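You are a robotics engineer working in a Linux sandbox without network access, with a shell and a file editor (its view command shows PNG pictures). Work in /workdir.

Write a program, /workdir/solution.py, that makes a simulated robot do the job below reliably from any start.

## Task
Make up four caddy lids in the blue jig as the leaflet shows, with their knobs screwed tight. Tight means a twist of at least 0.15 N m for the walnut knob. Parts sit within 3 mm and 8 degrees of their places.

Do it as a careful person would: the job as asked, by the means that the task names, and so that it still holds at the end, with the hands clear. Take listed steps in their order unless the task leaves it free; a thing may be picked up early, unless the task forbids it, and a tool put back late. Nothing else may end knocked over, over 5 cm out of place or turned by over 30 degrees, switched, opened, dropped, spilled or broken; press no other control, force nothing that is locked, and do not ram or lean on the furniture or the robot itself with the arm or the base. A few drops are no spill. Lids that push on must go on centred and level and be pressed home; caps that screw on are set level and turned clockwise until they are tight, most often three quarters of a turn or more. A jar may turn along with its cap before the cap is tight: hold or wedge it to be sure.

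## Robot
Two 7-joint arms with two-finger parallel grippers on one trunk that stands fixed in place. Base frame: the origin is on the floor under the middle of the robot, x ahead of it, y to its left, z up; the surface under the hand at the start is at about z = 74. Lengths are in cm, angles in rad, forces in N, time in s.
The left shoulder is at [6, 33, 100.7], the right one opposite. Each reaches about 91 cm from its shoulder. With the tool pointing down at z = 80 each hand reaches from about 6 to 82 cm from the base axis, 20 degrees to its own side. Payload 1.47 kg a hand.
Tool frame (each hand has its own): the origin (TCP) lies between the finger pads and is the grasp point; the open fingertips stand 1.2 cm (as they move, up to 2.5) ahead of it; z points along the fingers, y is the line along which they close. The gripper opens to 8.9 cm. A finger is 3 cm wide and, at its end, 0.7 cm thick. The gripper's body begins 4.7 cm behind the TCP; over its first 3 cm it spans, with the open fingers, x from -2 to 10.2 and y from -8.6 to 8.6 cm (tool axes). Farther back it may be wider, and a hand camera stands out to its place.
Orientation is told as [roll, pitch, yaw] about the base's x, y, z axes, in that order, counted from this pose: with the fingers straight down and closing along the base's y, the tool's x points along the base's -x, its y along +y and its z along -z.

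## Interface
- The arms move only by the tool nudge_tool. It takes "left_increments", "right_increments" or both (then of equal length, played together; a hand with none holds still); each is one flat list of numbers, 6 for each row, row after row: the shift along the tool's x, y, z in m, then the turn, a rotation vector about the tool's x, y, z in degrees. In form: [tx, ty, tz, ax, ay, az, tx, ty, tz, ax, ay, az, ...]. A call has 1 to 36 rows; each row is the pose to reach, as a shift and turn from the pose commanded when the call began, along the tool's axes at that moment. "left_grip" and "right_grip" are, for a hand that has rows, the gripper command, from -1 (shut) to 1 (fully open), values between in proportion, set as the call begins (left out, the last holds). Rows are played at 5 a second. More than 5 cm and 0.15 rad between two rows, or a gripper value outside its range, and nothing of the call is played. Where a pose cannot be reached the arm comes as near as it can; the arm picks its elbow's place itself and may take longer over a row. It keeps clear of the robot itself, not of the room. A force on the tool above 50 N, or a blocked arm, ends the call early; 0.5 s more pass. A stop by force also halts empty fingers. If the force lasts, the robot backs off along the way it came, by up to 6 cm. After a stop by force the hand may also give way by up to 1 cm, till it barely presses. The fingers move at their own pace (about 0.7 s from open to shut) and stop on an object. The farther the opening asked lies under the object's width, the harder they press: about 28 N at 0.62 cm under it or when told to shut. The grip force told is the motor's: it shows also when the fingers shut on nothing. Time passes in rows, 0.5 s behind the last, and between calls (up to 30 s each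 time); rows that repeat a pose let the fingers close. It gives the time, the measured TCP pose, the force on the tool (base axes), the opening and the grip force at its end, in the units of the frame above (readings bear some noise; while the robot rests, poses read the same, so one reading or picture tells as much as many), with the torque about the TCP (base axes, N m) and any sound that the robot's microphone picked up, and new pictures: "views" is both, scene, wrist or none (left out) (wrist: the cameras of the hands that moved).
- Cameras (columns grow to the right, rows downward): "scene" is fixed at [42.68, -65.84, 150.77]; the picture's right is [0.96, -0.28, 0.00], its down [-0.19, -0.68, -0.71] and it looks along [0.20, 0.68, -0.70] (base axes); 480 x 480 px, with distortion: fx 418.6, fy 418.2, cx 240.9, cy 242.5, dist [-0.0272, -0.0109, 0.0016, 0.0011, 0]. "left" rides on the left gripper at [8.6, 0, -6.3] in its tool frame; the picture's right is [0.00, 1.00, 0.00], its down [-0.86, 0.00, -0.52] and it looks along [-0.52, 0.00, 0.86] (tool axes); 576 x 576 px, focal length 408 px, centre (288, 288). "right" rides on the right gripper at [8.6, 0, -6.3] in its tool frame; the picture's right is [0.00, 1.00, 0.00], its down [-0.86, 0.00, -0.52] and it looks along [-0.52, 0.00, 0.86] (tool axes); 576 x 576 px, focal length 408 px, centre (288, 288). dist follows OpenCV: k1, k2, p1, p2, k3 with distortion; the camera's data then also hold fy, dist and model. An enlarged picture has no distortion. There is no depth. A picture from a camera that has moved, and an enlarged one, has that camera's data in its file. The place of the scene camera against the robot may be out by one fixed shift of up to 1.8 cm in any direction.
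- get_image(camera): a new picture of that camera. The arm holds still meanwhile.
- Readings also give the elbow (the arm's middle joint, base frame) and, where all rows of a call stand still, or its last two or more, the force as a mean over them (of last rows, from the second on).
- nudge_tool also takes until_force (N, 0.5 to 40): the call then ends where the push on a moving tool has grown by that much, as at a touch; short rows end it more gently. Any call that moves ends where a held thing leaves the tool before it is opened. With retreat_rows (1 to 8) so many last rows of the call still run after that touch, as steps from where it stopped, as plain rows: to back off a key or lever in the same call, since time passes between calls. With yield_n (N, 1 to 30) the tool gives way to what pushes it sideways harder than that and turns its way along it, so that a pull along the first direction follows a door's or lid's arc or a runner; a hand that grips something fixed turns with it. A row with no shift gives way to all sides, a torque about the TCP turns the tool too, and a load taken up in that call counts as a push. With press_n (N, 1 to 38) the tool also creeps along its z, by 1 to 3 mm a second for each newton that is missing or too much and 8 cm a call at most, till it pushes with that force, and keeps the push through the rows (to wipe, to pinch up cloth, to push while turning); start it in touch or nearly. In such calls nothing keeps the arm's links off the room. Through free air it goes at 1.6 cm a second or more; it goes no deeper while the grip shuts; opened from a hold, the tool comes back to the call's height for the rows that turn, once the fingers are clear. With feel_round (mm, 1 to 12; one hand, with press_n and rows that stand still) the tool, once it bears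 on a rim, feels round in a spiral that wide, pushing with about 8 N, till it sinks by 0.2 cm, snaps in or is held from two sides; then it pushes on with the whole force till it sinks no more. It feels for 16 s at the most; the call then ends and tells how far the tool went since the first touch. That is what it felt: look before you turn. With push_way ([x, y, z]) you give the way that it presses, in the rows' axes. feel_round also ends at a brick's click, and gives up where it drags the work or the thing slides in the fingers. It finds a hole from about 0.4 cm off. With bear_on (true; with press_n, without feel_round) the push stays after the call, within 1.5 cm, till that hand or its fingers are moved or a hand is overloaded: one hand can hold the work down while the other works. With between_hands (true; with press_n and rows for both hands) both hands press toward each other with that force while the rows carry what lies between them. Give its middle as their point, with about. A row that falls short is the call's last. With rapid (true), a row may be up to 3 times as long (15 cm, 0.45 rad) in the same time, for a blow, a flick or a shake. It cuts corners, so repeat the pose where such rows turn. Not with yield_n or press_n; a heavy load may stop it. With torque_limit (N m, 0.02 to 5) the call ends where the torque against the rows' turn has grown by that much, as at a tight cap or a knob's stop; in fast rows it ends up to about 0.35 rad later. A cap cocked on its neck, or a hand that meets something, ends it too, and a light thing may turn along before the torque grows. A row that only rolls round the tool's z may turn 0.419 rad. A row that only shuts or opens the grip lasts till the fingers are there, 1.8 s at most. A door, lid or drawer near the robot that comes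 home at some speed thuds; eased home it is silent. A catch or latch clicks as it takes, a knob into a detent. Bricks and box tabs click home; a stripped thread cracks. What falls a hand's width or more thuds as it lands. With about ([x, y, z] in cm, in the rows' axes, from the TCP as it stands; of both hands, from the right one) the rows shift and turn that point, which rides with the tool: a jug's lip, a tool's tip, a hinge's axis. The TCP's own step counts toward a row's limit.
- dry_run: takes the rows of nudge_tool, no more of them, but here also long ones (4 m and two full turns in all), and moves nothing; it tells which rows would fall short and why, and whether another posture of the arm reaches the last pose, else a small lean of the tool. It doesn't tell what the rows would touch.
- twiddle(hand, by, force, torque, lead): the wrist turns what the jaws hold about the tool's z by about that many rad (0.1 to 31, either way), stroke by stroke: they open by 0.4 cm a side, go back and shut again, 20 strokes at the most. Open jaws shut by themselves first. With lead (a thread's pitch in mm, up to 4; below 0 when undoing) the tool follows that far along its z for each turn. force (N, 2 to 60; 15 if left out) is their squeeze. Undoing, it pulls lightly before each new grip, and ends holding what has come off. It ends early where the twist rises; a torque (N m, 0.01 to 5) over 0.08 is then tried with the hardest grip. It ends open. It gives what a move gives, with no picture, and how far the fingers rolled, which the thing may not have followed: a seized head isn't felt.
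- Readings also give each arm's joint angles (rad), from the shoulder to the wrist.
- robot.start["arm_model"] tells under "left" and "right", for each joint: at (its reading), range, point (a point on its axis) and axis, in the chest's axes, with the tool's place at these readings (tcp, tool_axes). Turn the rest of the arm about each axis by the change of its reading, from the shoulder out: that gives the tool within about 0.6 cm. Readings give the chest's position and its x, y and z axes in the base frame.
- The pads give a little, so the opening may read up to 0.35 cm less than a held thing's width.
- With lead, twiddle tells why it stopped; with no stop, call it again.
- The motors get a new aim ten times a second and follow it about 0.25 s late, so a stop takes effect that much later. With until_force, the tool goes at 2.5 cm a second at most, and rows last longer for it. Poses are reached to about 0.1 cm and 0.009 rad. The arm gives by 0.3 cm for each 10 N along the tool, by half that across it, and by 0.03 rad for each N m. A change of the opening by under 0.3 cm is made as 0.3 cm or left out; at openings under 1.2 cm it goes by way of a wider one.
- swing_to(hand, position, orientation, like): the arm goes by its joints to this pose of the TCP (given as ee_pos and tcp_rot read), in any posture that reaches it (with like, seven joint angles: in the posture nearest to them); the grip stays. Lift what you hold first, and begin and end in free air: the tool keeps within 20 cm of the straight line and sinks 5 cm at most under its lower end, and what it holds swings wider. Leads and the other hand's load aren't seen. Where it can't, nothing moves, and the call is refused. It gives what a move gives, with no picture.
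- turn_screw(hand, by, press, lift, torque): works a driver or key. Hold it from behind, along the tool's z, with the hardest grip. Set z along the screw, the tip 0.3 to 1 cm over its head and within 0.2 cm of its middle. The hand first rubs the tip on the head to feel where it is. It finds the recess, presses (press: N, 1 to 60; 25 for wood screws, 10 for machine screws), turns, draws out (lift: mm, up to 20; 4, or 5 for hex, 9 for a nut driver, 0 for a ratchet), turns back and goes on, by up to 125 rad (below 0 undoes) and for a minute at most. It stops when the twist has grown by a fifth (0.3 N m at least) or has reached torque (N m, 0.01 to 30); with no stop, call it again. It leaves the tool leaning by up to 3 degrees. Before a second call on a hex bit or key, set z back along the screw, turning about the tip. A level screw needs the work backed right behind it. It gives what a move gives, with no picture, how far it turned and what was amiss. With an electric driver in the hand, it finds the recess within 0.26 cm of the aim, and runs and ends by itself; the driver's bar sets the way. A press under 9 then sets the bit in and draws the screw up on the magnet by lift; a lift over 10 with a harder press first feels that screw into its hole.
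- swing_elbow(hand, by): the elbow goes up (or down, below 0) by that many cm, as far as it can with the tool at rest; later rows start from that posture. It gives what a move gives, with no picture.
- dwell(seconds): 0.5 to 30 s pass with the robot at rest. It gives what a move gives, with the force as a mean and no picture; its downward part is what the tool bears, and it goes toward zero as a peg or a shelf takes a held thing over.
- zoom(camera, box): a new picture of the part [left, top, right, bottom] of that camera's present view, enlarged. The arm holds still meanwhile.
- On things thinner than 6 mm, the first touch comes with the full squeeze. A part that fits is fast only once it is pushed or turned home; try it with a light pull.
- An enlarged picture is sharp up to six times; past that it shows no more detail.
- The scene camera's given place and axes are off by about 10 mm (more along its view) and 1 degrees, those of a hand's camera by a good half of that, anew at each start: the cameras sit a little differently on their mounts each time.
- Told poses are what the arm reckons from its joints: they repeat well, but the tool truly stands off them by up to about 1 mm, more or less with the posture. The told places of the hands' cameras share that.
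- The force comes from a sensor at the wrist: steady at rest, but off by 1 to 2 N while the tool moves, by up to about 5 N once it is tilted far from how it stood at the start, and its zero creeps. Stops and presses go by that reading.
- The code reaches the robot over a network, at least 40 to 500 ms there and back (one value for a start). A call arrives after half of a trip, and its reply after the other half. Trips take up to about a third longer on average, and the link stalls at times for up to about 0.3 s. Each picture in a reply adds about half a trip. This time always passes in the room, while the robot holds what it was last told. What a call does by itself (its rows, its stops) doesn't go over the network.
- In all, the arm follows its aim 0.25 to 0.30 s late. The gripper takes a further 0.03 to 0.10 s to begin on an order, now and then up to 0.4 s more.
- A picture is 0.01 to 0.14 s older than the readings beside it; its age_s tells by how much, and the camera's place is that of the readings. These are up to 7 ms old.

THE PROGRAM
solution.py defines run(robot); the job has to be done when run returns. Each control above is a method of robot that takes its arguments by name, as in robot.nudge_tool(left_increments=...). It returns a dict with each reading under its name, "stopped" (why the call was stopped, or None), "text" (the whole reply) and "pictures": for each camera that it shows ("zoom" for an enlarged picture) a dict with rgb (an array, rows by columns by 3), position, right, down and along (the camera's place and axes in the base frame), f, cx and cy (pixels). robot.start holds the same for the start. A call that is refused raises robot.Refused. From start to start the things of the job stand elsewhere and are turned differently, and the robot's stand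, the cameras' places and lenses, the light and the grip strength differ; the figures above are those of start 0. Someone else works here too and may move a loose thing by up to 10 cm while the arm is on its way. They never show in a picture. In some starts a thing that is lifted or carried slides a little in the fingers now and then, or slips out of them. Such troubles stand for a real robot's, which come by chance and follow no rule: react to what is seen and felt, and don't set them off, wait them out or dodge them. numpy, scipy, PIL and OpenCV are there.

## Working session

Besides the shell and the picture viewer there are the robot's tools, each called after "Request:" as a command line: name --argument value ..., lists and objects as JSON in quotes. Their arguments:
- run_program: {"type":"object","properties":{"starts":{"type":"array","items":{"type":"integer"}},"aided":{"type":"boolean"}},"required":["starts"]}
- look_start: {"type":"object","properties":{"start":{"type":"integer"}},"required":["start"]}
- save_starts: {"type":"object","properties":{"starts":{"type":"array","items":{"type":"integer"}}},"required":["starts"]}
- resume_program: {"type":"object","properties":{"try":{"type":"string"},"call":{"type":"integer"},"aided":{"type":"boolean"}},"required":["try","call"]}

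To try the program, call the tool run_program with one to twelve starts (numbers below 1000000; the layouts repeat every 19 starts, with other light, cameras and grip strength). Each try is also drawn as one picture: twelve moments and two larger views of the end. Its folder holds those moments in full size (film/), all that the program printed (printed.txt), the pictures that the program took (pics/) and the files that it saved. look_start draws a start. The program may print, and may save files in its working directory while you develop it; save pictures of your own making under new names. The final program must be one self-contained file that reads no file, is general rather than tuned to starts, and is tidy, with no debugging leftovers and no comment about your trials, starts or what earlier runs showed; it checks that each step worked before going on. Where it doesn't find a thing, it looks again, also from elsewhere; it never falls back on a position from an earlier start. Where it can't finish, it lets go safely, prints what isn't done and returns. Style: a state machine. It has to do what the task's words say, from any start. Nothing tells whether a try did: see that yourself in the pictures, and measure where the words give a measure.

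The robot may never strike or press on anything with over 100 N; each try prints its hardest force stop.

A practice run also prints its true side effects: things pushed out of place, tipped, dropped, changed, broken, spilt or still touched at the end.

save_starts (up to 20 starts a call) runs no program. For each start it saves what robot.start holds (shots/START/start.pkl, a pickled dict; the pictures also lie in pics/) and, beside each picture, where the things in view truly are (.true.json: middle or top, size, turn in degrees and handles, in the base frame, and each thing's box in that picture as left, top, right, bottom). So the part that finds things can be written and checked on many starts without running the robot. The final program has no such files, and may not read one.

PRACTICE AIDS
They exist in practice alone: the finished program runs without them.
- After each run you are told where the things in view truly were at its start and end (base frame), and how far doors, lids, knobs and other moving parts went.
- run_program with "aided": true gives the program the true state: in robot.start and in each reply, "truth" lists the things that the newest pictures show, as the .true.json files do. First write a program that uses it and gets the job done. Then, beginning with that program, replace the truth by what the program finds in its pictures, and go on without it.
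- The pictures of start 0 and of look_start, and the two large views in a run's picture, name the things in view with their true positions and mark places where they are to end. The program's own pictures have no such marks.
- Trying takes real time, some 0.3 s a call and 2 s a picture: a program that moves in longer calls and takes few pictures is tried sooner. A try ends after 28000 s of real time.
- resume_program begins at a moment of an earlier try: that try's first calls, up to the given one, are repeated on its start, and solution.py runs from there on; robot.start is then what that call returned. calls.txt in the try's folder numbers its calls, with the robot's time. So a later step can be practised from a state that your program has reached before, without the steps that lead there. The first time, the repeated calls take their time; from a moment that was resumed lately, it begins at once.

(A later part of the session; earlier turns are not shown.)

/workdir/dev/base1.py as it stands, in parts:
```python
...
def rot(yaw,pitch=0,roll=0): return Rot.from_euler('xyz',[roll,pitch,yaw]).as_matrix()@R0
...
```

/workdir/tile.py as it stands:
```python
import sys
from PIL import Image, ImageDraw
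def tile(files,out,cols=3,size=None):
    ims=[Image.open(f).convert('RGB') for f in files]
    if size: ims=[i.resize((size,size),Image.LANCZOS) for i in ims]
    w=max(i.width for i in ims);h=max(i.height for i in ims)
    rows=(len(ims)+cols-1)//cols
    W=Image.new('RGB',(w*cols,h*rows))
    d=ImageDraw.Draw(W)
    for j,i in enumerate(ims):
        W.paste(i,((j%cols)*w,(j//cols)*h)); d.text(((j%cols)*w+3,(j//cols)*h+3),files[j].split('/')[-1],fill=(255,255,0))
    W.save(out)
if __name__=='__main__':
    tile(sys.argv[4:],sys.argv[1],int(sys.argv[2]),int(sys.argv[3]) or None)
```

Request:
resume_program --try "runs/004_start4" --call 109 --aided true

```text
start 4: the program ran to its end; ended at 209 s after 62 calls; force stops 0; side effects: lids knob is still touched; picture: runs/007_start4/film.png
truly, at the start (base frame, cm): lid core middle [37.7, 26.1, 75.8], turned -20.0 degrees; lid seal middle [54.2, 34.9, 75.7], turned -96.0 degrees; bamboo top middle [51.6, -12.3, 74.6], turned -83.0 degrees; lid core middle [73.6, 13.6, 75.8], turned -152.0 degrees; lid seal middle [53.3, 25.9, 75.7], turned -96.0 degrees; bamboo top middle [43.2, 3.2, 74.6], turned -171.0 degrees; lid core middle [72.7, 26.8, 75.8], turned 83.0 degrees; lid seal middle [62.1, 34.1, 75.7], turned -96.0 degrees; bamboo top middle [40.3, -10.0, 74.6], turned -38.0 degrees; lid core middle [53.4, 44.4, 75.8], turned 162.0 degrees; lid seal middle [61.2, 25.1, 75.7], turned -96.0 degrees; bamboo top middle [64.1, -16.1, 74.6], turned 103.0 degrees; walnut knob middle [70.3, 2.4, 75.3], turned 59.0 degrees; walnut knob middle [74.3, -18.0, 75.3], turned -179.0 degrees; walnut knob middle [45.1, 10.3, 75.3], turned 16.0 degrees; walnut knob middle [53.3, -32.0, 75.3],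 turned -83.0 degrees
truly, at the end (base frame, cm): lid core middle [37.7, 26.1, 75.8], turned -20.0 degrees; lid seal middle [54.2, 34.9, 75.7], turned -96.0 degrees; bamboo top middle [53.2, 10.9, 77.3], turned -91.0 degrees; lid core middle [73.6, 13.6, 75.8], turned -152.0 degrees; lid seal middle [53.2, 10.8, 76.4], turned -90.0 degrees; bamboo top middle [43.2, 3.2, 74.6], turned -171.0 degrees; lid core middle [72.7, 26.8, 75.8], turned 83.0 degrees; lid seal middle [62.1, 34.1, 75.7], turned -96.0 degrees; bamboo top middle [40.3, -10.0, 74.6], turned -38.0 degrees; lid core middle [53.2, 10.8, 76.6], turned 90.0 degrees; lid seal middle [61.2, 25.1, 75.7], turned -96.0 degrees; bamboo top middle [64.1, -16.1, 74.6], turned 103.0 degrees; walnut knob middle [70.3, 2.4, 75.3], turned 59.0 degrees; walnut knob middle [74.3, -18.0, 75.3], turned -179.0 degrees; walnut knob middle [45.1, 10.3, 75.3], turned 16.0 degrees; walnut knob middle [53.2, 10.8, 80.7], turned -5.0 degrees
ouch [53.24, 10.7, 81.93] [0.1, 0.2, 0.2] [0.02, -0.01, 0.0] stopped in row 18 (right hand) []
     [('core', [53.2, 10.7, 76.7], 90.0, 1, [74.8, 78.6]), ('knob', [53.2, 10.7, 79.8], -24.0, 1, [78.4, 81.1])]
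press [53.24, 10.71, 81.91] [-0.1, -0.1, 1.9] [-0.03, 0.0, -0.01] None []
     [('core', [53.2, 10.7, 76.7], 90.0, 1, [74.8, 78.5]), ('knob', [53.2, 10.7, 79.8], -24.0, 1, [78.4, 81.1])]
turn [53.2, 10.7, 81.9] [-0.3, 0.5, 0.6] [0.04, 0.05, 0.0] None []
     [('core', [53.2, 10.7, 76.7], 90.0, 1, [74.8, 78.6]), ('knob', [53.2, 10.7, 79.7], -104.0, 1, [78.4, 81.1])]
lift [53.23, 10.66, 82.33] [0.3, 0.1, -0.7] [0.0, 0.05, 0.0] None []
     [('core', [53.2, 10.7, 77.1], 90.0, 1, [75.2, 79.0]), ('knob', [53.2, 10.6, 80.2], -104.0, 1, [78.8, 81.5])]
down [53.21, 10.67, 81.92] [0.2, 0.1, -0.7] [0.05, 0.02, 0.01] None []
unturn [53.21, 10.64, 81.92] [0.3, 0.2, -0.2] [0.06, 0.03, 0.01] None []
lift [53.2, 10.65, 82.36] [0.2, -0.2, -0.2] [0.02, 0.04, -0.02] None []
     [('core', [53.2, 10.7, 76.6], 90.0, 0, [74.8, 78.5]), ('knob', [53.2, 10.7, 80.2], -4.0, 2, [78.9, 81.6])]
up [53.26, 10.65, 82.88] [-0.2, -0.1, -0.3] [0.01, -0.03, 0.01] None []
OFF 0
193 mv r [53.18 10.79 82.55] err [-0.02 -0.01 -0.05] [-0.002  0.003  0.002] None F [0.4, -0.1, -0.2] [0.0, 0.07, -0.01] w 2.59 17.0 q [ 0.7  0.7  0.1  1.4 -0.1  1.  -2.3] []
touch [53.15, 10.8, 81.88] [0.5, 0.1, 0.3] [-0.01, 0.06, -0.01] stopped in row 18 (right hand) []
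     [('core', [53.2, 10.8, 76.6], 90.0, 0, [74.8, 78.5]), ('knob', [53.2, 10.8, 79.7], -25.0, 0, [78.4, 81.1])]
press [53.15, 10.8, 81.88] [-0.1, -0.3, 2.2] [-0.02, 0.06, -0.01] None []
     [('core', [53.2, 10.8, 76.6], 90.0, 0, [74.8, 78.5]), ('knob', [53.2, 10.8, 79.7], -25.0, 0, [78.4, 81.1])]
turn [53.18, 10.8, 81.86] [0.6, 0.2, 0.4] [0.01, 0.0, 0.01] None []
     [('core', [53.2, 10.8, 76.6], 89.0, 0, [74.8, 78.5]), ('knob', [53.2, 10.8, 79.7], -105.0, 0, [78.4, 81.0])]
lift [53.18, 10.83, 82.29] [0.1, 0.0, -0.9] [0.0, 0.02, -0.01] None []
     [('core', [53.2, 10.8, 77.1], 89.0, 0, [75.2, 78.9]), ('knob', [53.2, 10.8, 80.1], -105.0, 0, [78.8, 81.5])]
down [53.19, 10.81, 81.88] [0.1, 0.1, -0.6] [-0.01, 0.02, 0.0] None []
unturn [53.12, 10.84, 81.93] [0.0, 0.0, -0.1] [-0.01, 0.01, 0.0] None []
lift [53.19, 10.77, 82.33] [0.0, 0.0, -0.2] [0.0, 0.01, 0.0] None []
     [('core', [53.2, 10.8, 76.6], 90.0, 0, [74.8, 78.5]), ('knob', [53.2, 10.8, 80.2], -5.0, 0, [78.9, 81.5])]
up [53.14, 10.81, 82.81] [0.2, -0.1, -0.2] [0.01, 0.02, -0.01] None []
```

```bash
cd /workdir/runs/007_start4; cut -c1-200 printed.txt | head -34
```

```text
OFF 0.45
132 mv r [53.25 10.46 82.61] err [0.05 0.11 0.01] [ 0.004 -0.007  0.   ] None F [-0.1, 0.1, -0.3] [-0.01, 0.0, -0.01] w 2.59 16.5 q [ 0.7  0.7  0.1  1.4 -0.1  1.  -2.4] []
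touch [53.27, 10.38, 81.99] [0.4, 0.1, 0.3] [0.0, 0.03, 0.01] stopped in row 18 (right hand) []
     [('core', [53.2, 10.8, 76.6], 90.0, 0, [74.8, 78.5]), ('knob', [53.3, 10.4, 79.8], -24.0, 1, [78.5, 81.2])]
press [53.27, 10.39, 81.99] [0.1, -0.1, 1.8] [0.0, 0.03, 0.0] None []
     [('core', [53.2, 10.8, 76.6], 90.0, 0, [74.8, 78.5]), ('knob', [53.3, 10.4, 79.8], -24.0, 1, [78.5, 81.2])]
turn [53.21, 10.34, 81.99] [-0.3, -0.4, 3.0] [0.04, 0.07, 0.01] None []
     [('core', [53.2, 10.8, 76.6], 90.0, 0, [74.8, 78.5]), ('knob', [53.2, 10.3, 79.8], -103.0, 0, [78.5, 81.2])]
lift [53.25, 10.4, 82.37] [0.0, 0.0, -0.5] [0.0, 0.01, -0.01] None []
     [('core', [53.3, 10.8, 76.6], 90.0, 0, [74.8, 78.5]), ('knob', [53.2, 10.4, 80.2], -103.0, 0, [78.9, 81.5])]
up [53.23, 10.41, 82.86] [0.2, 0.0, -0.5] [0.0, 0.04, -0.01] None []
OFF 0.3
146 mv r [53.23 10.5  82.65] err [0.03 0.   0.05] [ 0.002 -0.005  0.002] None F [0.1, 0.1, -0.2] [0.01, 0.03, -0.01] w 2.59 16.2 q [ 0.7  0.7  0.1  1.4 -0.1  1.  -2.4] []
touch [53.26, 10.42, 81.96] [0.4, 0.1, 0.3] [0.01, 0.03, 0.0] stopped in row 18 (right hand) []
     [('core', [53.3, 10.8, 76.6], 90.0, 0, [74.8, 78.5]), ('knob', [53.3, 10.5, 79.8], -24.0, 1, [78.5, 81.2])]
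press [53.27, 10.43, 81.96] [0.2, -0.2, 1.9] [0.01, 0.05, 0.0] None []
     [('core', [53.3, 10.8, 76.6], 90.0, 0, [74.8, 78.5]), ('knob', [53.3, 10.5, 79.8], -24.0, 1, [78.5, 81.2])]
turn [53.2, 10.51, 81.97] [-0.5, -0.6, 3.1] [0.0, 0.05, 0.0] None []
     [('core', [53.3, 10.8, 76.6], 90.0, 0, [74.8, 78.5]), ('knob', [53.2, 10.5, 79.8], -104.0, 0, [78.5, 81.1])]
lift [53.22, 10.46, 82.43] [0.2, 0.0, -0.4] [0.01, 0.04, -0.01] None []
     [('core', [53.3, 10.8, 76.6], 90.0, 0, [74.8, 78.5]), ('knob', [53.2, 10.4, 80.3], -104.0, 0, [78.9, 81.6])]
up [53.21, 10.44, 82.94] [0.1, 0.0, -0.6] [0.0, 0.02, -0.01] None []
OFF 0.2
159 mv r [53.2  10.59 82.55] err [ 0.   -0.01 -0.05] [ 0.002 -0.001  0.   ] None F [0.1, 0.2, -0.3] [-0.02, 0.01, -0.01] w 2.59 16.2 q [ 0.7  0.7  0.1  1.4 -0.1  1.  -2.4] []
touch [53.24, 10.65, 81.9] [0.2, 0.3, 0.4] [0.0, 0.03, 0.01] stopped in row 18 (right hand) []
     [('core', [53.3, 10.7, 76.7], 90.0, 1, [74.8, 78.5]), ('knob', [53.3, 10.7, 79.8], -24.0, 1, [78.4, 81.1])]
press [53.24, 10.67, 81.89] [-0.2, 0.0, 2.0] [-0.05, 0.01, 0.0] None []
     [('core', [53.3, 10.7, 76.7], 90.0, 1, [74.8, 78.5]), ('knob', [53.3, 10.7, 79.8], -24.0, 1, [78.4, 81.1])]
turn [53.24, 10.69, 81.88] [-0.4, 1.7, 2.3] [0.08, 0.1, -0.01] None []
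     [('core', [53.2, 10.7, 76.7], 90.0, 1, [74.8, 78.5]), ('knob', [53.2, 10.7, 79.7], -104.0, 1, [78.4, 81.1])]
lift [53.26, 10.64, 82.29] [0.1, -0.1, -0.9] [0.02, 0.02, -0.01] None []
     [('core', [53.3, 10.7, 77.1], 90.0, 2, [75.1, 79.0]), ('knob', [53.3, 10.6, 80.1], -104.0, 2, [78.8, 81.5])]
down [53.24, 10.59, 81.96] [0.5, 0.0, -0.1] [0.01, 0.05, 0.0] None []
unturn [53.17, 10.63, 81.92] [0.4, 0.3, -0.4] [0.01, 0.02, 0.0] None []
```

```bash
cd /workdir; mkdir -p src; cat > src/10_head.py <<'E'
"""Makes up four caddy lids in the blue jig: cores, seals, bamboo tops, then knobs screwed tight.

Lengths are in cm and angles in rad, in the robot's base frame unless a name says otherwise.
"""
from dataclasses import dataclass
from functools import cached_property
from itertools import product

import cv2
import numpy as np
from scipy import ndimage
from scipy.optimize import least_squares
from scipy.spatial.transform import Rotation

TABLE = 74.0
UP = np.array([0.0, 0.0, 1.0])
QUARTER = np.pi / 2


# ---------------------------------------------------------------- poses

def wrap(angle, period=2 * np.pi):
    return (angle + period / 2) % period - period / 2


def turn(vector):
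    return Rotation.from_rotvec(vector).as_matrix()


def turn_vector(matrix):
    return Rotation.from_matrix(matrix).as_rotvec()


def unit(vectors):
    return vectors / (np.linalg.norm(vectors, axis=-1, keepdims=True) + 1e-9)


class Pose:
    """A rigid placement; the columns of rot are its axes."""

    def __init__(self, pos=(0, 0, 0), rot=None):
        self.pos = np.array(pos, float)
        self.rot = np.eye(3) if rot is None else np.array(rot, float)

    @staticmethod
    def level(pos, yaw=0.0):
        return Pose(pos, turn(UP * yaw))

    @staticmethod
    def tool(pos, yaw, pitch=0.0):
        """A hand pointing down, turned by yaw and leaning by pitch about its closing line."""
        return Pose(pos, turn(UP * yaw) @ turn([0, pitch + np.pi, 0]))

    def __matmul__(self, other):
        if isinstance(other, Pose):
            return Pose(self.pos + self.rot @ other.pos, self.rot @ other.rot)
        return np.asarray(other) @ self.rot.T + self.pos

    def inverse(self):
        return Pose(-self.rot.T @ self.pos, self.rot.T)

    def shifted(self, shift):
        return Pose(self.pos + shift, self.rot)

    def nudged(self, step):
        """Shifted and turned along its own axes by the six numbers of step."""
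        return self @ Pose(step[:3], turn(step[3:]))

    def spun(self, angle, centre):
        """Turned about the plumb line through centre."""
        spin = turn(UP * angle)
        return Pose(centre + spin @ (self.pos - centre), spin @ self.rot)

    @property
    def yaw(self):
        return np.arctan2(-self.rot[0, 1], self.rot[1, 1])

    @property
    def tilt(self):
        return np.arccos(np.clip(self.rot[2, 2], -1, 1))


def apart(a, b):
    """Horizontal distance between two poses."""
    return np.linalg.norm((a.pos - b.pos)[:2])

E
cat > dev/colors.py <<'E'
import pickle,json,numpy as np,cv2
np.set_printoptions(precision=2,suppress=True,linewidth=200)
def proj(c,P):
    A=np.array([c['right'],c['down'],c['along']]).T;q=(np.asarray(P)-c['position'])@A
    return q[:2]/q[2]*c['f']+[c['cx'],c['cy']]
import collections
for i in range(19):
    s=pickle.load(open(f'../shots/{i}/start.pkl','rb'))
    for cam in ['left','right']:
        c=s['pictures'][cam];t=json.load(open(f'../shots/{i}/pics/000_{cam}.true.json'))
        L=np.log(cv2.GaussianBlur(c['rgb'].astype(np.float32),(0,0),1.2)+8)
        F=np.dstack([L[...,0]-L[...,1],L[...,2]-L[...,1],L[...,1]])
        reg=F[150:380].reshape(-1,3);m=np.median(reg,0)
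        k=(abs(reg[:,:2]-m[:2])<.06).all(1);m=np.median(reg[k],0)
        out={}
        for x in t['things']:
            if 'box' in x:
                l,tp,r,b=x['box']
                if l<5 or r>570 or b>400: continue
                w,h=r-l,b-tp
                p=F[tp+h//3:b-h//4,l+w//3:r-w//3].reshape(-1,3)
                if x['name']=='lid seal':
                    p=F[tp:b,l:r].reshape(-1,3);out['board']=np.median(p[p[:,0]-m[0]>.25],0)-m;p=p[p[:,2]>np.percentile(p[:,2],80)]
                out[x['name'][-4:]]=np.median(p,0)-m
        if i%2==0:print(i,cam[0],m,*[f'{k}{v}' for k,v in sorted(out.items())])
E
cd dev; python3 colors.py 2>/dev/null; cd ..; python3 tile.py tmp/a.png 6 320 shots/{0,1,2,3,5,6,7,8,9,11,12,16}/pics/000_{left,right}.png
```

```text
0 l [ 0.01 -0.15  4.71] core[ 0.07  0.11 -0.76]
0 r [-0.07 -0.12  4.87]  top[ 0.25 -0.25  0.17] core[ 0.06  0.11 -0.69] knob[ 0.26 -0.02 -0.66]
2 l [-0.06 -0.11  5.02] board[ 0.25 -0.12 -0.25] core[ 0.07  0.1  -0.53] seal[0.08 0.06 0.43]
2 r [-0.12 -0.09  5.05]  top[ 0.21 -0.19  0.14] core[ 0.06  0.1  -0.55] knob[ 0.24 -0.02 -0.62]
4 l [-0.06 -0.14  4.71] board[ 0.25 -0.12 -0.19] core[ 0.06  0.11 -0.52] seal[0.07 0.06 0.48]
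4 r [-0.08 -0.11  4.79]  top[ 0.23 -0.26  0.15] knob[ 0.22  0.02 -0.51]
6 l [-0.09 -0.06  4.88] board[ 0.25 -0.12 -0.25] core[ 0.07  0.1  -0.62] seal[0.08 0.06 0.44]
6 r [-0.08 -0.08  4.87]  top[ 0.27 -0.29  0.03] board[ 0.26 -0.12 -0.29] knob[ 0.26 -0.02 -0.56] seal[0.08 0.06 0.4 ]
8 l [-0.1  -0.03  4.82] board[ 0.25 -0.12 -0.2 ] core[ 0.07  0.1  -0.61] knob[ 0.18  0.03 -0.36] seal[0.08 0.05 0.46]
8 r [-0.1  -0.05  4.7 ]  top[ 0.24 -0.24  0.13] knob[ 0.2   0.03 -0.45]
10 l [-0.07 -0.14  4.98] board[ 0.25 -0.11 -0.26] core[ 0.06  0.11 -0.57] seal[0.08 0.07 0.48]
10 r [ 0.03 -0.19  4.84]  top[ 0.24 -0.27  0.12] core[ 0.07  0.12 -0.6 ] knob[ 0.23  0.02 -0.51]
12 l [-0.05 -0.08  5.19] board[nan nan nan] core[ 0.06  0.09 -0.5 ] knob[ 0.16  0.04 -0.34] seal[0.06 0.08 0.34]
12 r [-0.06 -0.08  5.12]  top[ 0.21 -0.21  0.11] knob[ 0.18  0.03 -0.33]
14 l [-0.01 -0.1   5.15] board[ 0.25 -0.13 -0.91] core[ 0.06  0.1  -0.73] knob[ 0.23  0.01 -1.04] seal[0.01 0.07 0.41]
14 r [-0.06 -0.1   5.23]  top[ 0.22 -0.21  0.06] core[ 0.06  0.1  -0.79] knob[ 0.25 -0.02 -0.57]
16 l [-0.09 -0.1   4.83] board[ 0.25 -0.11 -0.3 ] core[ 0.07  0.11 -0.56] knob[ 0.21  0.03 -0.41] seal[0.08 0.06 0.43]
16 r [-0.08 -0.07  4.86]  top[ 0.25 -0.24  0.11] knob[ 0.24  0.   -0.63]
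18 l [-0.03 -0.12  4.94] board[ 0.26 -0.12 -0.24] core[ 0.06  0.11 -0.8 ] seal[0.07 0.07 0.45]
18 r [-0.05 -0.12  4.94]  top[ 0.25 -0.27  0.07] knob[ 0.21  0.04 -0.41]
```

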